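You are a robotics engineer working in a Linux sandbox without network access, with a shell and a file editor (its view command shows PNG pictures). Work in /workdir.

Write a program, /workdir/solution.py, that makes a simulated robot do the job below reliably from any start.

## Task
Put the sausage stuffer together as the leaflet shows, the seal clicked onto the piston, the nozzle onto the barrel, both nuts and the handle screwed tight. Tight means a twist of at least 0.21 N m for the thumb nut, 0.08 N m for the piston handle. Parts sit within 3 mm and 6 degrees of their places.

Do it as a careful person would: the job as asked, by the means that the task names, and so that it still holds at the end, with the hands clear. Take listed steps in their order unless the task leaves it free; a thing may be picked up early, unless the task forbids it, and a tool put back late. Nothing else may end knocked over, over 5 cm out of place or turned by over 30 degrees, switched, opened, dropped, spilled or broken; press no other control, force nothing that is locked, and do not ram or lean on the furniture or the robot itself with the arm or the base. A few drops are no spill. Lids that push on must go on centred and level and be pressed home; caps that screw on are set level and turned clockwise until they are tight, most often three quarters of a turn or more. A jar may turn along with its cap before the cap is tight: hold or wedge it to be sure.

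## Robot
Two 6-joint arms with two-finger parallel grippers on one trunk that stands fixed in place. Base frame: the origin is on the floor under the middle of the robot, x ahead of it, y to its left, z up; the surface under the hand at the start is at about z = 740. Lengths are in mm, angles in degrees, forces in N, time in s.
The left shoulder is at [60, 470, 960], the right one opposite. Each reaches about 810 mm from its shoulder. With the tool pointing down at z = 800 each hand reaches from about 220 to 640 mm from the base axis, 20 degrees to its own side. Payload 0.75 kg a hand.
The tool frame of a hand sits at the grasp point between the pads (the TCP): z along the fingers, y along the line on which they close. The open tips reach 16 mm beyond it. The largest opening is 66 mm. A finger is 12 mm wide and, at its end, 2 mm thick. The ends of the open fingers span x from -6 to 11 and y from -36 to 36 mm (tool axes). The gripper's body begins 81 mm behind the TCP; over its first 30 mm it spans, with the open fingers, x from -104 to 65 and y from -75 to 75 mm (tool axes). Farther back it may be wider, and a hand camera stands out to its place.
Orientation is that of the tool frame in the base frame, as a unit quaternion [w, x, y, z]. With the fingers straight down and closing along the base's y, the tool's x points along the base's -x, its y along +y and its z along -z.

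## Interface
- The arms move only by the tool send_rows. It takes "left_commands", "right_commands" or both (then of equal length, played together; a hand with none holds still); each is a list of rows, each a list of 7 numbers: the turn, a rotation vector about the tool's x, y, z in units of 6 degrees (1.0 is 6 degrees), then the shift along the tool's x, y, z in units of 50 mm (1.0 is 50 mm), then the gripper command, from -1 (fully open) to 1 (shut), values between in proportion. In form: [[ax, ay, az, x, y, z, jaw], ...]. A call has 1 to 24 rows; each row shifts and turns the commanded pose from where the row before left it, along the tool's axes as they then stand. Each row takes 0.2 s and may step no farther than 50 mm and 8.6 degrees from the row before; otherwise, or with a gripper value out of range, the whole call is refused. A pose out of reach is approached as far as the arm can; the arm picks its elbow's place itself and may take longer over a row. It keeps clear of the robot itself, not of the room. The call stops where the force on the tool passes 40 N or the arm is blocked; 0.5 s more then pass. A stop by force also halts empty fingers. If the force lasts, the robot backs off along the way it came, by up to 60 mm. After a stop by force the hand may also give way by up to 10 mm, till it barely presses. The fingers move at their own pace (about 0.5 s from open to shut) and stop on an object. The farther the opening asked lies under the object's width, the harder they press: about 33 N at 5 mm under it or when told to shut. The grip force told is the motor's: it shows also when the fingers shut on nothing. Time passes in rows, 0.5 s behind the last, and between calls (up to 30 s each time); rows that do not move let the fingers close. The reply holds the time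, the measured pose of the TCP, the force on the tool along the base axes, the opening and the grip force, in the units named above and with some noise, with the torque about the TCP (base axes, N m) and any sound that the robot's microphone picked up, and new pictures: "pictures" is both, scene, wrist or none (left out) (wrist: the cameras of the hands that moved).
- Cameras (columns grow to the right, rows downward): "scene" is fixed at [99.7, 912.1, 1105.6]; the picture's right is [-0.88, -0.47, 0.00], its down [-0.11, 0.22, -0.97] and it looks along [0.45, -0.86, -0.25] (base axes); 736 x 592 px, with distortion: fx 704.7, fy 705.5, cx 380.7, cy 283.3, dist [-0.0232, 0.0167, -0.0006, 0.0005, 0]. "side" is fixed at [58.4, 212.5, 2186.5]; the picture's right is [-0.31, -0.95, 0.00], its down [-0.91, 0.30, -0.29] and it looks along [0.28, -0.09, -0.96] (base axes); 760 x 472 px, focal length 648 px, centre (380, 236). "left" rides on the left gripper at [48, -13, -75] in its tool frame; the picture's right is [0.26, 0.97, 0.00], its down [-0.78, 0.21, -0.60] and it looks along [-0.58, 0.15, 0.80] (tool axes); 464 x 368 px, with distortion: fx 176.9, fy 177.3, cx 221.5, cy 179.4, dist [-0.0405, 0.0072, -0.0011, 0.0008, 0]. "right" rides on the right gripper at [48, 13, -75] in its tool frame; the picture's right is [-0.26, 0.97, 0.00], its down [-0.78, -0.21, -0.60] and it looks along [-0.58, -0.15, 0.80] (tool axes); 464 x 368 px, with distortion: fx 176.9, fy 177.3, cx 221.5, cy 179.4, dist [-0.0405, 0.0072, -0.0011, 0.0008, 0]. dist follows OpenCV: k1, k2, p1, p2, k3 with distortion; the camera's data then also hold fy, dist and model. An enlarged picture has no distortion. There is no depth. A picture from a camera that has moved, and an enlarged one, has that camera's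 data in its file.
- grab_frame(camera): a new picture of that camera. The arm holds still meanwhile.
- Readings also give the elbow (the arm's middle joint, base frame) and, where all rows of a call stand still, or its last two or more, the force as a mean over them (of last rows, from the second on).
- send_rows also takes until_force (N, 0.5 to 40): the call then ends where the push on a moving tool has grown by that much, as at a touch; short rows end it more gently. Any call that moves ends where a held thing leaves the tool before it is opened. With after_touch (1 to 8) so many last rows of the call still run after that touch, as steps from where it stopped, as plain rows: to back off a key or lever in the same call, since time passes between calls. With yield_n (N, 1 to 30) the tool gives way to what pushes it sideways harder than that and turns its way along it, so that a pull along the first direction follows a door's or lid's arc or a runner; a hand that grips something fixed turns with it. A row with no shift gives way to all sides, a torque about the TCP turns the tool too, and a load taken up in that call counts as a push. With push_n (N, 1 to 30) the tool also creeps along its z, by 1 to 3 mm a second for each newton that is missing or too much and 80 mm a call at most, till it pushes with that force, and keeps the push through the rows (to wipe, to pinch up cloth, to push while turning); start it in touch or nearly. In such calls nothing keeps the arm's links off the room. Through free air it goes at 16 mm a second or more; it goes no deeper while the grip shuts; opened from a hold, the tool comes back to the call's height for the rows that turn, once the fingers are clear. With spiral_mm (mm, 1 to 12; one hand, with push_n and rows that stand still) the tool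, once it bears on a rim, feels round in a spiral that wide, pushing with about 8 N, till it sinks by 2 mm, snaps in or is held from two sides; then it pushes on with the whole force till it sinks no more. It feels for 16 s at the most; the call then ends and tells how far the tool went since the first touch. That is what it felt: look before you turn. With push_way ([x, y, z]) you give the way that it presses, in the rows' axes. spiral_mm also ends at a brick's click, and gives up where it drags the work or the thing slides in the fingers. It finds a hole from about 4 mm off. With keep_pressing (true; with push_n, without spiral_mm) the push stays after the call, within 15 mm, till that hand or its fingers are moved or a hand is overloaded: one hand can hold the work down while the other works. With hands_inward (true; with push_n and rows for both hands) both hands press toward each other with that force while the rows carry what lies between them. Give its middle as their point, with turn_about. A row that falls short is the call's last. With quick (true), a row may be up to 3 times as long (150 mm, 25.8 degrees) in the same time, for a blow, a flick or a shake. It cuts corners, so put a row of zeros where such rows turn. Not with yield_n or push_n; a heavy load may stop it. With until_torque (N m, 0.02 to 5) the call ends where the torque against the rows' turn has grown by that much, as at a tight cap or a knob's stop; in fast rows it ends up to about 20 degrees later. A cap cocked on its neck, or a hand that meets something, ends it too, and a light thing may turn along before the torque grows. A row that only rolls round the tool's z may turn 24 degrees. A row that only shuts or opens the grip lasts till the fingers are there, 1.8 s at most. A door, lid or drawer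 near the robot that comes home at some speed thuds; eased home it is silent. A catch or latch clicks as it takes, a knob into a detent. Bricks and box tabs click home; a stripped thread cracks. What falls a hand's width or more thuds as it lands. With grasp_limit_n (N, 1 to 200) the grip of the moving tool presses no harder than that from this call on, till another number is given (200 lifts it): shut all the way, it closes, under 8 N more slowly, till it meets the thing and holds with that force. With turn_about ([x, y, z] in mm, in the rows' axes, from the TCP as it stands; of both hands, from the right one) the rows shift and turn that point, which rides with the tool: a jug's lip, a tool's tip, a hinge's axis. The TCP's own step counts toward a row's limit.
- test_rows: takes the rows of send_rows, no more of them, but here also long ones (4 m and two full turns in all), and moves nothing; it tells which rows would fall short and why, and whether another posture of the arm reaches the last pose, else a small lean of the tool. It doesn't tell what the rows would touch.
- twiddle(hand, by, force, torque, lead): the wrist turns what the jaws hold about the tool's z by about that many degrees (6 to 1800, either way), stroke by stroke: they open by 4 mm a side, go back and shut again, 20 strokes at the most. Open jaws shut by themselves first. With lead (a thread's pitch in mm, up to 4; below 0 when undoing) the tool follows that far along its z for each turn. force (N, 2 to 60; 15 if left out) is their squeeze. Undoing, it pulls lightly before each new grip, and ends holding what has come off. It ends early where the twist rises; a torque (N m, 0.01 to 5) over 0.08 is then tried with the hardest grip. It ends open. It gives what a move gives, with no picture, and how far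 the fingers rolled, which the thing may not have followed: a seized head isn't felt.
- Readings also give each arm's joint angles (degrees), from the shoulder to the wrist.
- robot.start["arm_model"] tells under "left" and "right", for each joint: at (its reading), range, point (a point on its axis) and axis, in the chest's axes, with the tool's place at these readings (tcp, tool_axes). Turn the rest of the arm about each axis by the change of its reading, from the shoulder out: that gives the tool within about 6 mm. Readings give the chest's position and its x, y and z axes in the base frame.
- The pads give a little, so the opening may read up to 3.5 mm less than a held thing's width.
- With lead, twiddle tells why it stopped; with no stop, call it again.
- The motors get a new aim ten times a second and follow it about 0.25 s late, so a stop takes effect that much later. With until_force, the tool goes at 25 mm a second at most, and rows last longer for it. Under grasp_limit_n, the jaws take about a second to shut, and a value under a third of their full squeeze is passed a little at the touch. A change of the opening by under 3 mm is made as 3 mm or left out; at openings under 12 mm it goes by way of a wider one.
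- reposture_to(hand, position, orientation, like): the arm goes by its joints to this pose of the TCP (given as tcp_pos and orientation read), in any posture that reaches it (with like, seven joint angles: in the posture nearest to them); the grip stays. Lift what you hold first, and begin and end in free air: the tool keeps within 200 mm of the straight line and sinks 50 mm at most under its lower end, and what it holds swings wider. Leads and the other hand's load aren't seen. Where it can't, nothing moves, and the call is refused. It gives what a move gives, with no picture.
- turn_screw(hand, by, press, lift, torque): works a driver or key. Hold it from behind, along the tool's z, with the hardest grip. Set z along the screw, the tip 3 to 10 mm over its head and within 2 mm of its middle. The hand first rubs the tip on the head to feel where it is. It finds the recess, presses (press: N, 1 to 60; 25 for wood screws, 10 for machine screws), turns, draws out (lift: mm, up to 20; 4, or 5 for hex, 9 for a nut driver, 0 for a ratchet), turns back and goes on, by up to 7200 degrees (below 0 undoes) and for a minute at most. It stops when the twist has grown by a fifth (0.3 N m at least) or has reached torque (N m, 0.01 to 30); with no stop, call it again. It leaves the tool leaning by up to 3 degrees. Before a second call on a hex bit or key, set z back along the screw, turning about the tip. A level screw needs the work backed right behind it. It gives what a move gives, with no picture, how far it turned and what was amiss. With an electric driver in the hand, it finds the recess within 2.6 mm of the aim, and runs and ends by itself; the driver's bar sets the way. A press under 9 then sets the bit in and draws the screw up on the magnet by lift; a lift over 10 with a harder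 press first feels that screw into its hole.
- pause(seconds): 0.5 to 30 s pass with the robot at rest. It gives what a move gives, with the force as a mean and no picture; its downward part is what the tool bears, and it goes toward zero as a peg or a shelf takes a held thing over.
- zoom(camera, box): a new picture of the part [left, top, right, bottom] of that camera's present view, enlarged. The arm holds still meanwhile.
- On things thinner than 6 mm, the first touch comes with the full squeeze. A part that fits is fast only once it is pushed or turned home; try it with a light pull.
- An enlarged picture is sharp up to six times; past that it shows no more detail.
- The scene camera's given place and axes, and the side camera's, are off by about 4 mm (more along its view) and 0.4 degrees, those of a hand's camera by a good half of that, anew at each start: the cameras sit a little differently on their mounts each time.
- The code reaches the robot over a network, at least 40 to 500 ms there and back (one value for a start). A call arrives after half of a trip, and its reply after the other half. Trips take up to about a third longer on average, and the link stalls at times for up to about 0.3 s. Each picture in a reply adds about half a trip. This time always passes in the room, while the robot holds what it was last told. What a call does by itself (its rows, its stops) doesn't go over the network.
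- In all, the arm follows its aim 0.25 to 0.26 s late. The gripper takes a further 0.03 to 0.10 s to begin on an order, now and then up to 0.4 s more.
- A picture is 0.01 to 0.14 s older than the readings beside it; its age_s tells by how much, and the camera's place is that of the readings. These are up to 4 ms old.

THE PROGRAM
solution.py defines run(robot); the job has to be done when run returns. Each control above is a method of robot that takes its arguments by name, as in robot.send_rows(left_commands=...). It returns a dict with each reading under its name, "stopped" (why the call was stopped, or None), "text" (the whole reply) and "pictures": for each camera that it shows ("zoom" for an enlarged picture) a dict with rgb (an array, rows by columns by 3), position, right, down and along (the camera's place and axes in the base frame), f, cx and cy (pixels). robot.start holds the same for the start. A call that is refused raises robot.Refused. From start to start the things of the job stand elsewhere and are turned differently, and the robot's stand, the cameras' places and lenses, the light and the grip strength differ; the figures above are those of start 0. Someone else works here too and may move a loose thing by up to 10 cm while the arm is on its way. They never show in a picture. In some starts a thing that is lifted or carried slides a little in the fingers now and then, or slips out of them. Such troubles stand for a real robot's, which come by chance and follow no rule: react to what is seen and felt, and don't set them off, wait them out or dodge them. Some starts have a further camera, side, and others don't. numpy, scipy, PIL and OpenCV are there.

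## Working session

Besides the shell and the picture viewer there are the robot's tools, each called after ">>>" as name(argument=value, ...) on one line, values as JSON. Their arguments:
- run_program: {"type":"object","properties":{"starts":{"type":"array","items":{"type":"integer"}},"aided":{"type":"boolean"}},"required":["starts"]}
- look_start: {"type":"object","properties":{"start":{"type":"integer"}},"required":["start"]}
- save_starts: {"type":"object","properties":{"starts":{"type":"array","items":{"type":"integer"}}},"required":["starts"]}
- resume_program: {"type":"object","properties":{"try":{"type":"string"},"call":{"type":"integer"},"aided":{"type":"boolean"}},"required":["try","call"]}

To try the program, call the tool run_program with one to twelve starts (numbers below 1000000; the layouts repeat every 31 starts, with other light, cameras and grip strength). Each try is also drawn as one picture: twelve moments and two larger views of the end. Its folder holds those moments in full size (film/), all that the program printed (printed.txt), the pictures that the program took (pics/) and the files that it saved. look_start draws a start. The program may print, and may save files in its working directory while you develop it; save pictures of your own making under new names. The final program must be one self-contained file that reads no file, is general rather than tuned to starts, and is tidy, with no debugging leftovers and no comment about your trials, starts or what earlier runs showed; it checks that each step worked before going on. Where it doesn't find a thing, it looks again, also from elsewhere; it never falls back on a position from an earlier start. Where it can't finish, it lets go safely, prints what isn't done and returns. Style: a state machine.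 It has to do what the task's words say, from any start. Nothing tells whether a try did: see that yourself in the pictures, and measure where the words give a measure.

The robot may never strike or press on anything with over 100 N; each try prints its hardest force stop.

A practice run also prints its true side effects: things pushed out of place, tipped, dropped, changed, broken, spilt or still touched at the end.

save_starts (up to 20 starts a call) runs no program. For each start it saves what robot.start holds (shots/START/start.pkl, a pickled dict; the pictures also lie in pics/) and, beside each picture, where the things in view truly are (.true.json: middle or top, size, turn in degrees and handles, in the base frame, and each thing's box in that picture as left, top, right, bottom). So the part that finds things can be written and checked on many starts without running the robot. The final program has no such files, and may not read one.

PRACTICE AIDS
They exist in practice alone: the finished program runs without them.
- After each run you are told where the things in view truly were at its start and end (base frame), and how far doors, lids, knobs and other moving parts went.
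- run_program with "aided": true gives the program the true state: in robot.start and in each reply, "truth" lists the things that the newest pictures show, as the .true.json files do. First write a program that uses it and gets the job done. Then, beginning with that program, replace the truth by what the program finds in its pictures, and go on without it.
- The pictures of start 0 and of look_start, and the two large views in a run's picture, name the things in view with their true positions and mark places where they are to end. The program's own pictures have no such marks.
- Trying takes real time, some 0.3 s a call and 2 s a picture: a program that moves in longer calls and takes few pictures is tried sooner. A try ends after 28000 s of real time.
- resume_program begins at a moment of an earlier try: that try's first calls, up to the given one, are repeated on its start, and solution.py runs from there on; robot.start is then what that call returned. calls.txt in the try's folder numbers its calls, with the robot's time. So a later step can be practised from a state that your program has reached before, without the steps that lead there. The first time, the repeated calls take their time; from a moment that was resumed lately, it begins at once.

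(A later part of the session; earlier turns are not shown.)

```bash
cd /workdir; cat runs/012_start24/printed.txt
```

```text
z .05
    0  0.00 -0.01  0.01  0.00  0.00  0.01  0.01  0.02 -0.02 -0.00 -0.02 -0.01 -0.00  0.06  0.07  0.03  0.04  0.05  0.05  0.05  0.06  0.06  0.01  0.02  0.02  0.03
    1  0.00 -0.03 -0.02 -0.05 -0.05 -0.07 -0.07 -0.08 -0.10 -0.14 -0.15 -0.21 -0.22 -0.20 -0.22 -0.23 -0.25 -0.26 -0.26 -0.26 -0.28 -0.28 -0.25 -0.30 -0.30 -0.30
    2  0.00  0.03  0.18  0.21  0.21  0.23  0.23  0.25  0.28  0.30  0.31  0.37  0.39  0.37  0.39  0.36  0.38  0.40  0.40  0.40  0.41  0.40  0.36  0.46  0.46  0.44
    3  0.00  0.00  0.00  0.00  0.00  0.00  0.00  0.00  0.23  0.23  0.23  0.08  0.08 -0.03 -0.03 -0.03 -0.03 -0.03 -0.03 -0.03 -0.03 -0.03  0.08  0.00  0.00  0.00
    4  0.00 -0.00 -0.16 -0.16 -0.16 -0.17 -0.17 -0.17 -0.23 -0.21 -0.22 -0.30 -0.31 -0.27 -0.28 -0.24 -0.24 -0.24 -0.24 -0.24 -0.25 -0.23 -0.25 -0.16 -0.16 -0.14
    5  0.00 -0.01 -0.13 -0.14 -0.14 -0.13 -0.13 -0.12 -0.54 -0.53 -0.54 -0.64 -0.63 -0.54 -0.54 -0.57 -0.56 -0.56 -0.56 -0.56 -0.55 -0.55 -0.63 -1.18 -1.18 -1.16
y .05 about wrist
    0  0.00 -0.05 -0.05 -0.05 -0.05 -0.05 -0.05  0.02  0.02  0.02  0.02  0.04  0.08  0.01  0.02  0.03  0.03  0.03  0.03  0.02  0.01  0.01  0.02  0.02  0.02  0.04
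    1  0.00  0.03  0.02 -0.03 -0.03 -0.03 -0.03 -0.01 -0.01 -0.02 -0.02 -0.10 -0.05 -0.06 -0.08 -0.06 -0.06 -0.06 -0.06 -0.05 -0.08 -0.08 -0.10 -0.10 -0.10 -0.10
    2 -0.00 -0.03 -0.04 -0.03 -0.04 -0.04 -0.04 -0.06 -0.06 -0.08 -0.08  0.02 -0.05 -0.02 -0.02 -0.03 -0.03 -0.04 -0.04 -0.06 -0.05 -0.04 -0.04 -0.04 -0.05 -0.06
    3 -0.00  0.06  0.06  0.06  0.06  0.06  0.06 -0.06 -0.06 -0.06 -0.06 -0.08  0.09  0.20  0.20  0.14  0.14  0.14  0.14  0.14  0.14  0.06  0.06  0.06  0.06  0.06
    4  0.00  0.23  0.24  0.28  0.30  0.30  0.30  0.33  0.33  0.35  0.35  0.22  0.42  0.39  0.41  0.64  0.64  0.66  0.66  0.66  0.68  0.82  0.83  0.83  0.85  0.86
    5 -0.11 -0.17 -0.17 -0.17 -0.17 -0.17 -0.17 -0.08 -0.08 -0.08 -0.22 -0.19 -0.05 -0.14 -0.13 -0.11 -0.11 -0.11 -0.11 -0.12 -0.12 -0.25 -0.24 -0.24 -0.24 -0.22
y .5 about wrist
    0  0.04  0.04  0.07  0.05  0.04  0.03  0.08  0.08  0.04  0.05  0.04  0.04  0.05  0.07
    1 -0.01  0.05 -0.02 -0.07 -0.09 -0.06 -0.02 -0.02 -0.12 -0.05 -0.07 -0.10 -0.10 -0.04
    2 -0.00  0.00 -0.01  0.09  0.11  0.08 -0.01 -0.01  0.11  0.11  0.05  0.12  0.09  0.05
    3 -0.11 -0.08 -0.13 -0.07 -0.07 -0.12 -0.17 -0.17 -0.17 -0.14 -0.14 -0.13 -0.21 -0.18
    4  0.51  1.04  1.83  2.47  2.49  3.21  3.98  3.98  4.43  4.95  5.50  5.93  6.57  7.14
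    5  0.07  0.06  0.11  0.07  0.07  0.06  0.13  0.13  0.06  0.18  0.06  0.16  0.19  0.17
tr .3
    0  0.00  0.01  0.00 -0.02 -0.03 -0.02 -0.03 -0.02 -0.03  0.01  0.02  0.03  0.01  0.02  0.01 -0.00  0.01  0.00 -0.01 -0.02 -0.01 -0.01 -0.01  0.03  0.02  0.02
    1 -0.04 -0.05 -0.07 -0.11 -0.12 -0.13 -0.15 -0.16 -0.18 -0.26 -0.27 -0.29 -0.30 -0.32 -0.49 -0.51 -0.52 -0.55 -0.76 -0.78 -0.80 -0.83 -0.84 -0.98 -1.00 -1.00
    2  0.03  0.03  0.06  0.11  0.12  0.15  0.18  0.23  0.27  0.53  0.56  0.57  0.56  0.58  0.71  0.75  0.77  0.80  0.96  1.01  1.03  1.05  1.07  1.19  1.23  1.23
    3  0.00 -0.01 -0.01  0.02  0.02  0.02  0.02  0.02  0.02 -0.06 -0.06 -0.06 -0.06 -0.06 -0.06 -0.06 -0.06 -0.06 -0.06 -0.06 -0.06 -0.06 -0.06 -0.06 -0.06 -0.06
    4  0.01  0.01  0.01  0.10  0.10  0.08  0.08  0.04  0.02 -0.02 -0.05 -0.03 -0.01 -0.01  0.02  0.00 -0.00 -0.00  0.05  0.03  0.02  0.02  0.02  0.04  0.02  0.02
    5  0.00 -0.10 -0.11 -0.13 -0.15 -0.14 -0.14 -0.14 -0.14 -0.09 -0.09 -0.08 -0.09 -0.08 -0.10 -0.10 -0.09 -0.10 -0.11 -0.12 -0.11 -0.12 -0.11 -0.08 -0.08 -0.08
tr 3
    0 -0.18 -0.74 -1.27 -1.76 -2.38 -2.73 -3.32 -3.81 -4.35 -4.99 -5.58 -6.10 -6.43 -6.93
    1 -0.10 -0.14 -0.04 -0.07 -0.11 -0.07 -0.12 -0.03 -0.10 -0.04 -0.00 -0.07 -0.08 -0.09
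    2  0.02  0.07 -0.01  0.04  0.06  0.02  0.07 -0.03  0.02 -0.06 -0.09 -0.06 -0.03 -0.04
    3 -0.05 -0.13 -0.18 -0.14 -0.22 -0.27 -0.36 -0.43 -0.50 -0.46 -0.54 -0.63 -0.68 -0.75
    4 -0.03 -0.04  0.06  0.01  0.03  0.03  0.03  0.04  0.07  0.18  0.16  0.09  0.06  0.08
    5 -0.17 -0.72 -1.24 -1.74 -2.35 -2.69 -3.27 -3.75 -4.27 -4.92 -5.50 -6.00 -6.33 -6.82
```

```bash
cd /workdir; ls; wc -l src/*.py; cat src/kin.py
```

```text
all.txt
calfit.pkl
layouts.pkl
mont.py
pics
runs
shots
solution.py
src
start0
t1.py
t10.py
t2.py
t3.py
t4.py
t5.py
t6.py
t7.py
t8.py
t9.py
v
  162 src/arm.py
   66 src/dev.py
  196 src/kin.py
  103 src/parts.py
   49 src/parts0.py
  124 src/room.py
  185 src/see.py
  123 src/see0.py
  103 src/shapes.py
  167 src/world.py
 1278 total
import math
import numpy as np
import cv2
from scipy.spatial.transform import Rotation

# ---------------------------------------------------------------- geometry

UP = np.array([0.0, 0.0, 1.0])


def unit(v):
    v = np.asarray(v, float)
    return v / np.linalg.norm(v, axis=-1, keepdims=True)


def cross(a, b):
    return a[..., [1, 2, 0]] * b[..., [2, 0, 1]] - a[..., [2, 0, 1]] * b[..., [1, 2, 0]]


def wrap(deg):
    return (deg + 180.0) % 360.0 - 180.0


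def heading(deg):
    return np.array([np.cos(np.radians(deg)), np.sin(np.radians(deg)), 0.0])


def bearing(v):
    return float(np.degrees(np.arctan2(v[1], v[0])))


def turn(rotvec):
    """Rotation matrix of a rotation vector in degrees."""
    return cv2.Rodrigues(np.radians(np.asarray(rotvec, float)))[0]


def rotvec(R):
    v = np.array([R[2, 1] - R[1, 2], R[0, 2] - R[2, 0], R[1, 0] - R[0, 1]]) / 2
    sine, cosine = np.linalg.norm(v), (np.trace(R[:3, :3]) - 1) / 2
    if cosine < -0.99:
        return Rotation.from_matrix(R[:3, :3]).as_rotvec(degrees=True)
    return v * np.degrees(np.arctan2(sine, cosine) / max(sine, 1e-12))


def frame(p=(0, 0, 0), R=None):
    T = np.eye(4)
    T[:3, 3] = p
    if R is not None:
        T[:3, :3] = R[:3, :3]
    return T


def shift(x=0.0, y=0.0, z=0.0):
    return frame((x, y, z))


def rx(deg):
    c, s = math.cos(math.radians(deg)), math.sin(math.radians(deg))
    return np.array([[1, 0, 0, 0], [0, c, -s, 0], [0, s, c, 0], [0, 0, 0, 1.0]])


def ry(deg):
    c, s = math.cos(math.radians(deg)), math.sin(math.radians(deg))
    return np.array([[c, 0, s, 0], [0, 1, 0, 0], [-s, 0, c, 0], [0, 0, 0, 1.0]])


def rz(deg):
    c, s = math.cos(math.radians(deg)), math.sin(math.radians(deg))
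    return np.array([[c, -s, 0, 0], [s, c, 0, 0], [0, 0, 1, 0], [0, 0, 0, 1.0]])


def inv(T):
    return frame(-T[:3, :3].T @ T[:3, 3], T[:3, :3].T)


def apply(T, points):
    return np.asarray(points, float) @ T[:3, :3].T + T[:3, 3]


def blend(A, B, s):
    R = A[:3, :3] @ turn(s * rotvec(A[:3, :3].T @ B[:3, :3]))
    return frame((1 - s) * A[:3, 3] + s * B[:3, 3], R)


def gap(A, B):
    """Distance (mm) and angle (degrees) between two frames."""
    return (float(np.linalg.norm(A[:3, 3] - B[:3, 3])),
            float(np.linalg.norm(rotvec(A[:3, :3].T @ B[:3, :3]))))


def twist(d):
    """Frame of a small shift (mm) and turn (degrees)."""
    return frame(d[:3], turn(d[3:]))


def untwist(T):
    return np.r_[T[:3, 3], rotvec(T)]


def carry(L):
    """Matrix that takes a small twist of a frame to that of the frame L fixed in it."""
    Rt, A = L[:3, :3].T, np.zeros((6, 6))
    A[:3, :3] = A[3:, 3:] = Rt
    A[:3, 3:] = Rt @ np.radians(cross(np.eye(3), L[:3, 3])).T
    return A


def about(point, R):
    """The rotation R about a point."""
    return frame(point) @ frame(R=R) @ frame(-np.asarray(point, float))


def swing(a, b):
    """The smallest rotation that takes the direction a to b."""
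    axis = cross(unit(a), unit(b))
    sine = np.linalg.norm(axis)
    return turn(axis / max(sine, 1e-9) * np.degrees(np.arctan2(sine, unit(a) @ unit(b))))


def yaw_of(T):
    return bearing(T[:3, 0])


def tilt_of(T):
    return float(np.degrees(np.arccos(np.clip(T[2, 2], -1, 1))))


# -------------------------------------------------------------- kinematics

SIDE = {"left": 1.0, "right": -1.0}
OTHER = {"left": "right", "right": "left"}
UPPER_ARM = np.array([59.55, 0.0, 300.0])
FOREARM = 300.0
WRIST_TO_TCP = 199.7
JOINT_LOW = np.array([-175.0, -104.0, 2.0, -175.0, -105.0, -175.0])
JOINT_HIGH = np.array([175.0, 70.0, 178.0, 175.0, 126.0, 175.0])


def shoulder(hand):
    return np.array([60.0, 470.0 * SIDE[hand], 960.0])


def chain(hand, q):
    """Tool frame, and a point and the axis of every joint, at the angles q."""
    s = -SIDE[hand]
    waist = frame(shoulder(hand)) @ rz(s * q[0])
    elbow = waist @ ry(q[1]) @ frame(UPPER_ARM) @ ry(q[2] - 90)
    wrist = elbow @ shift(FOREARM) @ rx(s * q[3]) @ ry(q[4])
    tool = wrist @ rx(s * q[5]) @ shift(WRIST_TO_TCP) @ ry(90)
    points = [waist[:3, 3]] * 2 + [elbow[:3, 3]] + [wrist[:3, 3]] * 3
    axes = [s * UP, waist[:3, 1], waist[:3, 1], s * elbow[:3, 0], wrist[:3, 1], s * wrist[:3, 0]]
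    return tool, np.array(points), np.array(axes)


def forward(hand, q):
    return chain(hand, q)[0]


def jacobian(hand, q, point=None):
    """Shift (mm) of a point on the tool, and its turn (degrees), per degree of each joint."""
    tool, points, axes = chain(hand, q)
    point = tool[:3, 3] if point is None else point
    return np.vstack([np.radians(cross(axes, point - points)).T, axes.T])


def inverse(hand, T, near=None):
    """Elbow-up joint angles for a tool frame (nearest to `near`), or None if out of reach."""
    s = -SIDE[hand]
    w = T[:3, 3] - WRIST_TO_TCP * T[:3, 2] - shoulder(hand)
    a, d = np.linalg.norm(UPPER_ARM), np.linalg.norm(w)
    if not 60 < d < a + FOREARM - 0.5:
        return None
    crank = np.degrees(np.arctan2(UPPER_ARM[0], UPPER_ARM[2]))
    lift = np.degrees(np.arccos((a * a + d * d - FOREARM ** 2) / (2 * a * d)))
    bend = np.degrees(np.arccos((d * d - a * a - FOREARM ** 2) / (2 * a * FOREARM)))
    q1 = np.degrees(np.arctan2(np.hypot(w[0], w[1]), w[2])) - lift - crank
    q2 = bend + crank
    M = (rz(bearing(w)) @ ry(q1 + q2 - 90))[:3, :3].T @ (T @ ry(-90))[:3, :3]
    pitch = np.degrees(np.arccos(np.clip(M[0, 0], -1, 1)))
    roll = np.degrees(np.arctan2(M[1, 0], -M[2, 0]))
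    spin = np.degrees(np.arctan2(M[0, 1], M[0, 2]))
    q = np.array([s * bearing(w), q1, q2, s * roll, pitch, s * spin])
    if near is None:
        return q
    return min((q, flipped(q)), key=lambda c: abs(c[3] - near[3]) + abs(c[4] - near[4]))


def flipped(q):
    """The other wrist posture with the same tool frame."""
    return np.array([*q[:3], wrap(q[3] + 180), -q[4], wrap(q[5] + 180)])


def tool_frame(p, camera_side, lean=0.0):
    """Tool at p, fingers down, its x (the camera's side) towards the bearing `camera_side`.
    With `lean` the gripper's body leans over to the camera's side (below 0: away from it)."""
    return frame(p) @ rz(camera_side) @ ry(lean) @ rx(180)
```

```bash
cd /workdir; cat src/shapes.py src/parts.py
```

```text
from kin import *

# ------------------------------------------------------------------ shapes

RED, BLACK, WHITE, STEEL, HIDDEN = range(5)


def revolve(profile, n=48, T=np.eye(4)):
    """Rings of a body of revolution about z; the profile (r, z) runs up its outside."""
    a = np.linspace(0, 2 * np.pi, n, endpoint=False)
    return np.array([apply(T, np.c_[r * np.cos(a), r * np.sin(a), np.full(n, z)]) for r, z in profile])


def extrude(levels, T=np.eye(4)):
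    """Rings of a capped solid from (outline, z) pairs, lowest first; outlines run anticlockwise."""
    rings = [np.c_[np.asarray(o, float), np.full(len(o), z)] for o, z in levels]
    caps = [np.tile(r.mean(0), (len(r), 1)) for r in (rings[0], rings[-1])]
    return apply(T, np.array([caps[0], *rings, caps[1]]))


def oblong(hx, hy, r, n=7):
    points = []
    for k, (sx, sy) in enumerate(((1, 1), (-1, 1), (-1, -1), (1, -1))):
        a = np.radians(90 * k + np.linspace(0, 90, n))
        points += list(np.c_[sx * (hx - r) + r * np.cos(a), sy * (hy - r) + r * np.sin(a)])
    return np.array(points)


def rectangle(x0, x1, y0, y1):
    return [(x1, y0), (x1, y1), (x0, y1), (x0, y0)]


def block(x0, x1, y0, y1, z0, z1, T=np.eye(4)):
    return extrude([(rectangle(x0, x1, y0, y1), z) for z in (z0, z1)], T)


class Mesh:
    """A solid made of lofted rings, with the edges that can show in a picture."""

    def __init__(self, *lofts):
        triangles, edges, colours, surface = [], [], [], []
        for rings, colour in lofts:
            a, d = rings[:-1], rings[1:]
            b, c = np.roll(a, -1, 1), np.roll(d, -1, 1)
            normal = np.cross(c - a, d - b)
            normal /= np.linalg.norm(normal, axis=-1, keepdims=True) + 1e-12
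            for corners in ((a, b, c), (a, c, d)):
                triangles.append(np.stack(corners, 2).reshape(-1, 3, 3))
                colours.append(np.full(len(triangles[-1]), colour))
            closed = np.allclose(rings[0], rings[-1])
            rim = np.stack([a, b, normal, np.roll(normal, 1, 0)], 2)[0 if closed else 1:]
            seam = np.stack([a, d, normal, np.roll(normal, 1, 1)], 2)
            if colour != HIDDEN:
                for group in (rim, seam):
                    edges.append(group.reshape(-1, 4, 3))
                    surface.append(np.full(len(edges[-1]), colour))
        triangles, colours = np.concatenate(triangles), np.concatenate(colours)
        normal = np.cross(triangles[:, 1] - triangles[:, 0], triangles[:, 2] - triangles[:, 0])
        keep = np.linalg.norm(normal, axis=1) > 1e-6
        self.triangles, self.normals, self.colours = triangles[keep], normal[keep], colours[keep]
        edges = np.concatenate(edges) if edges else np.zeros((0, 4, 3))
        surface = np.concatenate(surface) if surface else np.zeros(0, int)
        bend = np.einsum("ij,ij->i", edges[:, 2], edges[:, 3])
        keep = ((np.linalg.norm(edges[:, 1] - edges[:, 0], axis=1) > 1e-6) & (bend < 0.99999)
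                & (np.linalg.norm(edges[:, 2:], axis=2).min(1) > 0.5))
        self.edges, self.edge_colours, self.sharp = edges[keep], surface[keep], bend[keep] < 0.8
        corners = self.triangles.reshape(-1, 3)
        self.low, self.high = corners.min(0), corners.max(0)
        self.middle = (self.low + self.high) / 2
        self.radius = float(np.linalg.norm(corners - self.middle, axis=1).max())

    def outline(self, eye, spacing):
        """Points on the creases and contours seen from `eye`, `spacing` (an angle) apart:
        their places, tangents, outward directions, colours and whether they are contours."""
        a, b, n1, n2 = self.edges.transpose(1, 0, 2)
        view = eye - (a + b) / 2
        front1, front2 = np.einsum("ij,ij->i", n1, view) > 0, np.einsum("ij,ij->i", n2, view) > 0
        contour = front1 != front2
        shown = np.flatnonzero(contour | (self.sharp & front1))
        view = view[shown]
        span = np.linalg.norm(np.cross((b - a)[shown], view), axis=1) / np.einsum("ij,ij->i", view, view)
        span = np.minimum(span, 2.0)
        end = np.cumsum(span)
        at = np.arange(spacing / 2, end[-1] if len(end) else 0, spacing)
        k = np.searchsorted(end, at)
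        i = shown[k]
        points = b[i] + (a[i] - b[i]) * ((end[k] - at) / span[k])[:, None]
        return points, unit(b[i] - a[i]), unit(n1[i] + n2[i] + 1e-9), self.edge_colours[i], contour[i]

    def hides(self, eye, points):
        """Which of the points lie behind this solid for the eye."""
        rays = points - eye
        along = np.clip((rays @ (self.middle - eye)) / np.einsum("ij,ij->i", rays, rays), 0, 1)
        near = np.flatnonzero(np.linalg.norm(eye + along[:, None] * rays - self.middle, axis=1) < self.radius)
        hidden = np.zeros(len(points), bool)
        corners = self.triangles - eye
        corners = corners[np.einsum("ij,ij->i", self.normals, corners[:, 0]) < -1e-6]
        if len(near) and len(corners):
            M = np.linalg.inv(corners.transpose(0, 2, 1)).astype(np.float32)
            r = rays[near].T.astype(np.float32)
            u, v, w = M[:, 0] @ r, M[:, 1] @ r, M[:, 2] @ r
            hidden[near] = ((np.minimum(np.minimum(u, v), w) >= 0) & (u + v + w > 1)).any(0)
        return hidden
from shapes import *

# ------------------------------------------------------------------- parts

TABLE, TRAY_FLOOR, CRADLE_AXIS = 740.0, 744.0, 764.0
PLATE, POST_Y, POST_SHOULDER, STUD_TOP = 14.0, 75.0, 148.0, 172.0
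OUTLET_Z, COLLAR_X, SPIGOT_X, BARREL_TOP = 22.0, 55.0, 74.0, 110.0
FLANGE, HUB_TOP, ROD_TOP, PISTON_TOP = 8.0, 20.0, 175.0, 184.0
BRIDGE_THICKNESS = 14.0


def base_mesh():
    """Origin on the table under the cup; x out of the slot, y along the posts."""
    section = ((40.8, PLATE), (40.8, 48), (47.2, 48), (47.2, PLATE))
    cup = np.array([[r * heading(a + s * (360 - 2 * a)) + z * UP
                     for r, z in section for a in [np.degrees(np.arcsin(11.9 / r))]]
                    for s in np.linspace(0, 1, 45)])
    cup = np.array([np.tile(cup[0].mean(0), (4, 1)), *cup, np.tile(cup[-1].mean(0), (4, 1))])
    edge = oblong(62.5, 100, 19.5)
    post = [(0, PLATE), (8, PLATE), (8, POST_SHOULDER), (3.9, POST_SHOULDER),
            (3.9, STUD_TOP - 1), (2.9, STUD_TOP), (0, STUD_TOP)]
    return Mesh((extrude([(edge, 0), (edge, PLATE - 1), (oblong(61.5, 99, 18.5), PLATE)]), RED), (cup, RED),
                *[(revolve(post, 24, shift(y=y)), STEEL) for y in (POST_Y, -POST_Y)])


def barrel_mesh():
    """Origin in the middle of its bottom; x along the outlet."""
    body = [(0, 0), (40, 0), (40, 108), (42.5, 108), (42.5, BARREL_TOP), (37.9, BARREL_TOP), (37.9, 3), (0, 3)]
    outlet = [(11, 39), (11, 50), (14.5, 50), (14.5, COLLAR_X), (11, COLLAR_X), (11, SPIGOT_X - 1.2),
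              (9.8, SPIGOT_X), (7.9, SPIGOT_X), (7.9, 40), (0, 40)]
    return Mesh((revolve(body), STEEL), (revolve(outlet, 24, shift(z=OUTLET_Z) @ ry(90)), STEEL))


def nozzle_mesh():
    """Origin in the wide mouth; x towards the thin end."""
    wall = [(11.3, 0), (15, 0), (15, 26), (9.5, 40), (7.5, 100), (6.1, 100), (6.1, 40), (11.3, 26), (11.3, 0)]
    return Mesh((revolve(wall, 32, ry(90)), WHITE))


def piston_mesh():
    """Origin in the middle of its face; x towards a corner of the six-sided rod."""
    head = [(0, 0), (34, 0), (36, 2), (36, FLANGE), (29, FLANGE), (29, HUB_TOP - 1.5), (27.5, HUB_TOP), (0, HUB_TOP)]
    rod = [(0, HUB_TOP), (8, HUB_TOP), (8, ROD_TOP - 1), (7, ROD_TOP), (0, ROD_TOP)]
    stud = [(3.9, ROD_TOP), (3.9, PISTON_TOP - 1), (2.9, PISTON_TOP), (0, PISTON_TOP)]
    return Mesh((revolve(head), WHITE), (revolve(rod, 6), STEEL), (revolve(stud, 16), STEEL))


def seal_mesh():
    return Mesh((revolve([(29.3, 0), (35.5, 0), (36.5, 1), (36.5, 11), (35.5, 12), (29.3, 12), (29.3, 0)]), RED))


def bridge_mesh():
    """Origin under the middle hole; y along its length."""
    edge, top = oblong(17, 93, 16.5), BRIDGE_THICKNESS
    holes = [(revolve([(r + 0.01, top), (r, top), (r, top - 1)], 24, shift(y=y)), STEEL)
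             for r, y in ((8.9, 0), (4.9, POST_Y), (4.9, -POST_Y))]
    return Mesh((extrude([(edge, 0), (edge, top)]), RED), *holes)


def nut_mesh():
    """Origin under the thread; x towards one of the six lobes."""
    lobes = np.array([(15 + np.cos(np.radians(6 * a))) * heading(a)[:2] for a in np.arange(0, 360, 7.5)])
    return Mesh((revolve([(0, 0), (10, 0), (10, 7)], 24), STEEL),
                (extrude([(lobes, 7), (lobes, 18), (lobes / 2, 19.7)]), BLACK))


def handle_mesh():
    """Origin under the thread; x along the bar."""
    bar = [(0, -50), (6, -50), (8.5, -47.5), (8.5, 47.5), (6, 50), (0, 50)]
    return Mesh((revolve([(0, 0), (13, 0), (13, 28), (11, 30), (0, 30)], 32), BLACK),
                (revolve(bar, 24, shift(z=20) @ ry(90)), BLACK))


def tray_mesh():
    levels = [(0.5, 0), (0, 8), (1.5, 10), (3.5, 10), (5, 4)]
    return Mesh((extrude([(oblong(160 - d, 140 - d, 20 - d), z) for d, z in levels]), STEEL))


# Sections of a finger: z, least and greatest x, inner and outer y.
FINGER = np.array([(-76, -20.5, 20.5, 8.5, 27.5), (-57, -20.5, 20.5, 7.5, 27.5), (-55, -24.8, 24.9, 7.3, 27.5),
                   (-50, -28, 28.2, 7.2, 27.3), (-46.8, -27.3, 26.4, 6.65, 26.5), (-36.2, -23.1, 17.6, 5.5, 24.9),
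                   (-28, -19.7, 16.2, 4.6, 21.8), (16, -1.7, 8.4, -0.3, 1.36)])
TIP_X, TIP_Z, WIDEST = 3.3, 16.0, 66.0


def finger_mesh(side):
    def loft(sections):
        return extrude([(rectangle(x0, x1, *sorted((side * y0, side * y1))), z) for z, x0, x1, y0, y1 in sections])
    return Mesh((loft(FINGER[:-2]), HIDDEN), (loft(FINGER[-3:]), STEEL))


MESH = {"base": base_mesh(), "barrel": barrel_mesh(), "nozzle": nozzle_mesh(), "piston": piston_mesh(),
        "seal": seal_mesh(), "bridge": bridge_mesh(), "nut": nut_mesh(), "handle": handle_mesh(),
        "tray": tray_mesh()}
FINGER_MESH = {side: finger_mesh(side) for side in (1, -1)}


def kind_of(name):
    return name.split()[-1]


def fingers(opening):
    return [(FINGER_MESH[side], shift(y=side * opening / 2)) for side in (1, -1)]
```

```bash
cd /workdir; cat src/see.py src/world.py
```

```text
from parts import *

# ------------------------------------------------------------ edge fitting

RANDOM = np.random.default_rng(0)
EDGE_NOISE = 0.05


def camera_frame(data):
    axes = np.array([data["right"], data["down"], data["along"]], float).T
    return frame(data["position"], Rotation.from_matrix(axes).as_matrix())


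def smooth(image, sigma):
    return cv2.GaussianBlur(image, (0, 0), sigma)


class Picture:
    """An enlarged (and so undistorted) picture with its lens."""

    def __init__(self, data):
        self.f, self.centre = float(data["f"]), np.array([data["cx"], data["cy"]], float)
        self.rgb = np.asarray(data["rgb"])[:, :, :3]
        self.size = np.array(self.rgb.shape[1::-1])
        self.stated = camera_frame(data)
        self.tones = smooth(np.sqrt(self.rgb.astype(np.float32) + 8), 0.7)
        self.fields = {}

    def pixel(self, points):
        return self.centre + self.f * points[..., :2] / np.maximum(points[..., 2:], 1e-3)

    def ray(self, pixels):
        xy = (np.asarray(pixels, float) - self.centre) / self.f
        return np.concatenate([xy, np.ones_like(xy[..., :1])], -1)

    def sample(self, uv):
        uv = uv.astype(np.float32)
        return cv2.remap(self.tones, uv[..., 0], uv[..., 1], cv2.INTER_LINEAR, borderMode=cv2.BORDER_REPLICATE)

    def field(self, level):
        """Three complex edge maps, blurred by 2**level: any edge (at twice its angle), redness, lightness."""
        if level not in self.fields:
            if level == 0:
                tones = smooth(self.tones, 0.7)
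                g = (cv2.Sobel(tones, cv2.CV_32F, 1, 0) + 1j * cv2.Sobel(tones, cv2.CV_32F, 0, 1)) / 8
                red, light = g[..., 0] - g[..., 1], g.mean(2)
                maps = [(g ** 2).mean(2) / (1.3 * smooth((abs(g) ** 2).mean(2), 1.3) + 0.06 ** 2),
                        red / np.sqrt(1.3 * smooth(abs(red) ** 2, 1.3) + 0.25 ** 2),
                        light / np.sqrt(1.3 * smooth(abs(light) ** 2, 1.3) + 0.25 ** 2)]
            else:
                sigma = 1.2 * math.sqrt(3) * 2 ** (level - 1)
                maps = [2 * (smooth(m.real, sigma) + 1j * smooth(m.imag, sigma)) for m in self.field(level - 1)]
            maps = np.array(maps, np.complex64)
            maps[:, [0, -1]] = maps[:, :, [0, -1]] = 0
            self.fields[level] = maps
        return self.fields[level]


class Outline:
    """The visible edge points of a group of meshes, at the pose T before the camera."""

    def __init__(self, picture, group, T, screens=(), spacing=4.0, margin=-3):
        self.picture = picture
        found = []
        for mesh, local in group:
            points, tangents, outward, colours, contour = mesh.outline(inv(T @ local)[:3, 3], spacing / picture.f)
            R = local[:3, :3].T
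            found.append((apply(local, points), tangents @ R, outward @ R, colours, contour))
        points, tangents, outward, colours, contour = (np.concatenate(c) for c in zip(*found))
        lifted = apply(T, points + 0.5 * outward)
        uv = picture.pixel(lifted)
        keep = (lifted[:, 2] > 15) & (uv > -margin).all(1) & (uv < picture.size - 1 + margin).all(1)
        for mesh, at in [(m, T @ local) for m, local in group] + list(screens):
            back = inv(at)
            keep[keep] = ~mesh.hides(back[:3, 3], apply(back, lifted[keep]))
        self.points, self.tangents, self.outward = points[keep], tangents[keep], outward[keep]
        self.colours, self.contour = colours[keep], contour[keep]

    def __len__(self):
        return len(self.points)

    def project(self, T):
        """Pixels, outward normals, and the shift along them for a twist of the group."""
        X = apply(T, self.points)
        f, uv = self.picture.f, self.picture.pixel(X)
        xy, depth = X[:, :2] / X[:, 2:], X[:, 2:]
        along, out = (v[:, :2] - xy * v[:, 2:] for v in (self.tangents @ T[:3, :3].T, self.outward @ T[:3, :3].T))
        normals = unit(along[:, ::-1] * [1, -1] + 1e-12)
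        normals *= np.where(np.einsum("ij,ij->i", normals, out) < 0, -1, 1)[:, None]
        g = (np.c_[normals, -np.einsum("ij,ij->i", normals, xy)] * f / depth) @ T[:3, :3]
        return uv, normals, np.c_[g, np.radians(cross(self.points, g))]

    def scores(self, T, poses, level):
        """How well the picture's edges agree with the outline at each of many poses near T."""
        normals = self.project(T)[1] @ [1, 1j]
        signed = np.flatnonzero(self.contour & (self.colours != STEEL))
        index = np.r_[np.arange(len(self)), signed]
        layer = np.r_[np.zeros(len(self), int), np.where(self.colours[signed] == RED, 1, 2)]
        weight = np.r_[normals ** 2, np.where(self.colours[signed] == BLACK, 1, -1) * normals[signed]]
        X = poses[:, :3].astype(np.float32) @ np.r_[self.points[index].T, [np.ones(len(index))]].astype(np.float32)
        scale = np.float32(self.picture.f) / np.maximum(X[:, 2], 10)
        (width, height), centre = self.picture.size, (self.picture.centre + 0.5).astype(np.float32)
        u = np.clip(X[:, 0] * scale + centre[0], 0, width - 1).astype(np.int32)
        v = np.clip(X[:, 1] * scale + centre[1], 0, height - 1).astype(np.int32)
        seen = self.picture.field(level).ravel()[(layer * height + v) * width + u]
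        return (seen @ weight.conj().astype(np.complex64)).real / len(index)

    def match(self, T, sigma):
        """For each point the offset of the likeliest edge of the right kind, its weight, and the Jacobian."""
        uv, normals, J = self.project(T)
        reach = np.ceil(2.5 * sigma + 1)
        offsets = np.arange(-reach - 0.5, reach + 0.6, 0.5)
        line = uv[:, None] + offsets[:, None] * normals[:, None]
        side = normals[:, None, ::-1] * [1.2, -1.2]
        tones = sum(self.picture.sample(line + k * side) for k in (-1, 0, 1)) / 3
        slope = tones[:, 2:] - tones[:, :-2]
        strength = np.sqrt((slope ** 2).mean(2))
        light, redness = slope.mean(2), slope[..., 0] - slope[..., 1]
        for colour, fits in ((RED, redness < 0), (BLACK, light > 0), (WHITE, light < 0)):
            mine = (self.contour & (self.colours == colour))[:, None]
            strength = np.where(mine & ~fits, 0.3 * strength, strength)
        offsets, mid, before, after = offsets[2:-2], strength[:, 1:-1], strength[:, :-2], strength[:, 2:]
        clear = np.clip(mid - EDGE_NOISE, 0, None)
        score = clear / (clear + 0.25) * np.exp(-0.5 * (offsets / (sigma + 0.5)) ** 2)
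        k = np.argmax(score * ((mid >= before) & (mid > after)), 1)
        i = np.arange(len(k))
        m, b, a, c = mid[i, k], before[i, k], after[i, k], clear[i, k]
        offset = offsets[k] + 0.25 * np.clip((a - b) / np.maximum(2 * m - a - b, 1e-6), -1, 1)
        return offset, (c / (c + 0.12)) * ((m >= b) & (m > a)), J


def twists(d):
    poses = np.tile(np.eye(4), (len(d), 1, 1))
    poses[:, :3, :3] = Rotation.from_rotvec(d[:, 3:], degrees=True).as_matrix()
    poses[:, :3, 3] = d[:, :3]
    return poses


def search(picture, group, T0, covariance, screens=()):
    """The pose within the given uncertainty at which the outline agrees best with the picture."""
    outline = Outline(picture, group, T0, screens, spacing=4.0)
    if len(outline) > 200:
        outline = Outline(picture, group, T0, screens, spacing=len(outline) / 45)
    if len(outline) < 12:
        return T0
    J = outline.project(T0)[2]
    prior, pixels = np.linalg.inv(covariance), J.T @ J / len(J)
    spread = math.sqrt(np.trace(pixels @ covariance))
    if spread < 0.8:
        return T0
    d = RANDOM.multivariate_normal(np.zeros(6), 1.7 * covariance, int(np.clip(300 * spread, 500, 4000)))
    top = int(np.clip(np.log2(spread / 2), 0, 3))
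    for level in [*range(top, 0, -1), min(top, 1), 0, 0]:
        score = outline.scores(T0, T0 @ twists(d), level) - 0.004 * np.einsum("ij,jk,ik->i", d, prior, d)
        best = d[np.argsort(-score)[:30]]
        jitter = np.linalg.inv(pixels / (0.7 * 2 ** level) ** 2 + 4 * prior)
        d = np.r_[best, np.repeat(best, 16, 0) + RANDOM.multivariate_normal(np.zeros(6), jitter, 16 * len(best))]
    return T0 @ twist(best[0])


class Fit:
    """The pose before the camera that fits a group of meshes to a picture's edges, given a prior."""

    def __init__(self, picture, group, T0, covariance, screens=(), start=None):
        prior = np.linalg.inv(covariance)
        T = search(picture, group, T0, covariance, screens) if start is None else start
        self.information, self.gradient, self.score, self.count = np.zeros((6, 6)), np.zeros(6), 0.0, 0
        for step, sigma in enumerate((1.5, 1.2, 1.0, 0.7, 0.5, 0.5)):
            if step % 3 == 0:
                outline = Outline(picture, group, T, screens)
            if len(outline) < 12:
                break
            offset, weight, J = outline.match(T, sigma)
            known, d = untwist(inv(T0) @ T), np.zeros(6)
            for _ in range(4):
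                w = weight / (1 + ((offset - J @ d) / (1.2 * sigma)) ** 2) ** 2 / (2.5 * sigma) ** 2
                H, g = J.T @ (w[:, None] * J), J.T @ (w * offset)
                d = np.linalg.solve(H + prior, g - prior @ known)
            T = T @ twist(d)
            self.information, self.gradient = H, g - H @ d
        else:
            self.score, self.count = float(outline.scores(T, T[None], 0)[0]), len(outline)
        self.pose = T
        known = untwist(inv(T0) @ T)
        self.surprise = math.sqrt(known @ prior @ known)
from see import *

# ------------------------------------------------------------- world model

CAMERA_MOUNT = {"left": frame((47.7, -12.6, -75), turn((-31.16, -24.0, 72.47))),
                "right": frame((47.7, 12.6, -75), turn((-25.66, -33.4, 100.8)))}
MID_POSTURE = np.array([40.0, 20.0, 85.0, 0.0, 70.0, 0.0])
DRIFT = np.array([0.04, 0.04, 0.06, 0.1, 0.1, 0.1])
# An arm's errors: joint offsets, their slopes, their local drift, the shoulder's pose, two link lengths.
OFFSET, SLOPE, LOCAL, ROOT, LINKS = slice(0, 6), slice(6, 12), slice(12, 18), slice(18, 24), slice(24, 26)
ARM_SIGMA = np.r_[1.2, 1, 1, 3.5, 2.5, 2.5, 0.3, 0.4, 0.4, 0.3, 0.3, 0.1, DRIFT, 4, 4, 3, 0.6, 0.6, 0.01, 1.5, 1.5]
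EXACT = (0.01,) * 6


class World:
    """A Kalman filter over a tree of frames: the arms' errors, the cameras and the parts."""

    def __init__(self):
        self.P = np.diag(np.tile(ARM_SIGMA, 2) ** 2)
        self.errors = {hand: np.zeros(len(ARM_SIGMA)) for hand in SIDE}
        self.slots = {hand + " wrist": slice(k * len(ARM_SIGMA), (k + 1) * len(ARM_SIGMA))
                      for k, hand in enumerate(SIDE)}
        self.joints, self.openings = {}, {}
        self.parents, self.locals, self.parts = {}, {}, []
        for hand in SIDE:
            self.put(hand, np.eye(4), (0.4, 0.4, 0.7, 0.1, 0.1, 0.1), hand + " wrist")
            self.put(hand + " camera", CAMERA_MOUNT[hand], (2, 2, 4, 0.25, 0.25, 0.25), hand + " wrist")

    def put(self, name, local, sigmas, parent=None):
        """Set a frame anew, with the uncertainty `sigmas` in its own axes."""
        if name not in self.slots:
            self.slots[name] = slice(len(self.P), len(self.P) + 6)
            self.P = np.pad(self.P, (0, 6))
        if kind_of(name) in MESH and name not in self.parts:
            self.parts.append(name)
        self.parents[name], self.locals[name] = parent, local
        self.P[self.slots[name]] = self.P[:, self.slots[name]] = 0
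        self.loosen(name, sigmas)

    def loosen(self, name, sigmas, pivot=np.eye(4)):
        """A frame may have moved by `sigmas`, about the frame `pivot` fixed in it."""
        A = carry(inv(pivot))
        self.P[self.slots[name], self.slots[name]] += A @ np.diag(np.square(sigmas)) @ A.T

    def attach(self, name, parent):
        """From now on the frame moves with another one (None: with the table)."""
        self.locals[name], J = self.relative(name, parent)
        self.parents[name] = parent
        F = np.eye(len(self.P))
        F[self.slots[name]] = J
        self.P = F @ self.P @ F.T

    def move_joints(self, hand, q):
        if hand in self.joints:
            keep = math.exp(-0.5 * np.linalg.norm((q - self.joints[hand]) * [1, 1, 1, 0.5, 0.5, 0.3]) / 20)
            k = self.slots[hand + " wrist"].start + np.arange(LOCAL.start, LOCAL.stop)
            self.errors[hand][LOCAL] *= keep
            self.P[k] *= keep
            self.P[:, k] *= keep
            self.P[k, k] += (1 - keep ** 2) * DRIFT ** 2
        self.joints[hand] = q

    def wrist(self, hand, q, with_jacobian=False):
        """Where the tool frame truly is when the joints read q."""
        e, spread = self.errors[hand], (q - MID_POSTURE) / 60
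        tool, points, axes = chain(hand, q + e[OFFSET] + e[SLOPE] * spread + e[LOCAL])
        links, root = unit(np.diff(points[1:4], axis=0)), frame(shoulder(hand))
        T = root @ twist(e[ROOT]) @ inv(root) @ frame(e[LINKS] @ links) @ tool
        if not with_jacobian:
            return T
        Rt = tool[:3, :3].T
        joints = np.vstack([Rt @ np.radians(cross(axes, tool[:3, 3] - points)).T, Rt @ axes.T])
        return T, np.c_[joints, joints * spread, joints, carry(inv(root) @ tool), np.r_[Rt @ links.T, np.zeros((3, 2))]]

    def tool(self, hand, q):
        return self.wrist(hand, q) @ self.locals[hand]

    def solve(self, hand, T, near):
        """The joint readings near `near` at which the fingers truly have the pose T, or None."""
        q = near
        for _ in range(3):
            q = inverse(hand, T @ inv(self.tool(hand, q)) @ forward(hand, q), q)
            if q is None:
                break
        return q

    def pose(self, name):
        if name is None:
            return np.eye(4)
        if name.endswith("wrist"):
            return self.wrist(name.split()[0], self.joints[name.split()[0]])
        return self.pose(self.parents[name]) @ self.locals[name]

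    def locate(self, name):
        """A frame's pose, and its twist for a change of the state."""
        J = np.zeros((6, len(self.P)))
        if name is None:
            return np.eye(4), J
        if name.endswith("wrist"):
            T, J[:, self.slots[name]] = self.wrist(name.split()[0], self.joints[name.split()[0]], True)
            return T, J
        T, J = self.locate(self.parents[name])
        J = carry(self.locals[name]) @ J
        J[:, self.slots[name]] += np.eye(6)
        return T @ self.locals[name], J

    def relative(self, name, other):
        (T, J), (S, K) = self.locate(name), self.locate(other)
        L = inv(S) @ T
        return L, J - carry(L) @ K

    def doubt(self, name, other=None, pivot=np.eye(4)):
        """The uncertainty of one frame (at `pivot`) against another."""
        J = carry(pivot) @ self.relative(name, other)[1]
        return np.sqrt(np.diag(J @ self.P @ J.T))

    def nudge(self, dx):
        for name, slot in self.slots.items():
            if name.endswith("wrist"):
                self.errors[name.split()[0]] += dx[slot]
            else:
                self.locals[name] = self.locals[name] @ twist(dx[slot])

    def update(self, name, other, measured, information, gradient=np.zeros(6), noise=np.zeros((6, 6))):
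        """Take in a measured pose of one frame in another."""
        applied = np.zeros(len(self.P))
        for _ in range(3):
            T, J = self.relative(name, other)
            gain = self.P @ J.T @ np.linalg.inv(np.eye(6) + information @ (J @ self.P @ J.T + noise))
            dx = gain @ (information @ (untwist(inv(T) @ measured) + J @ applied) + gradient)
            self.nudge(dx - applied)
            applied = dx
        self.P = self.P - gain @ information @ J @ self.P
        self.P = (self.P + self.P.T) / 2

    def rests(self, name, height, other=None, sigmas=(0.2, 0.15)):
        """Take in that a part stands level, with its origin at that height in another frame."""
        T = self.relative(name, other)[0]
        level = frame((T[0, 3], T[1, 3], height)) @ rz(yaw_of(T))
        self.update(name, other, level, np.diag([0, 0, sigmas[0] ** -2, sigmas[1] ** -2, sigmas[1] ** -2, 0]))

    def rides_on(self, name, carrier):
        return name is not None and (name == carrier or self.rides_on(self.parents.get(name), carrier))

    def meshes(self, name):
        return fingers(self.openings[name]) if name in SIDE else [(MESH[kind_of(name)], np.eye(4))]

    def screens(self, camera, without):
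        """Everything that may hide something, in the camera's frame."""
        back = inv(self.pose(camera))
        return [(mesh, back @ self.pose(name) @ local) for name in self.parts + list(SIDE)
                if name != without and kind_of(name) != "tray" for mesh, local in self.meshes(name)]

    def expect(self, name, camera):
        """A thing's expected pose before a camera, its uncertainty, and the part of that due to the picture."""
        T, J = self.relative(name, camera)
        ray = T[:3, :3].T @ T[:3, 3]
        noise = np.diag(np.square([0.12, 0.12, 0.12, 0.1, 0.1, 0.1]))
        noise[:3, :3] += np.outer(ray, ray) * 0.003 ** 2
        return T, J @ self.P @ J.T + noise, noise

    def fit(self, picture, camera, name, start=None):
        T, covariance, _ = self.expect(name, camera)
        return Fit(picture, self.meshes(name), T, covariance, self.screens(camera, name), start)

    def accept(self, camera, name, fit):
        self.update(name, camera, fit.pose, fit.information, fit.gradient, self.expect(name, camera)[2])
```

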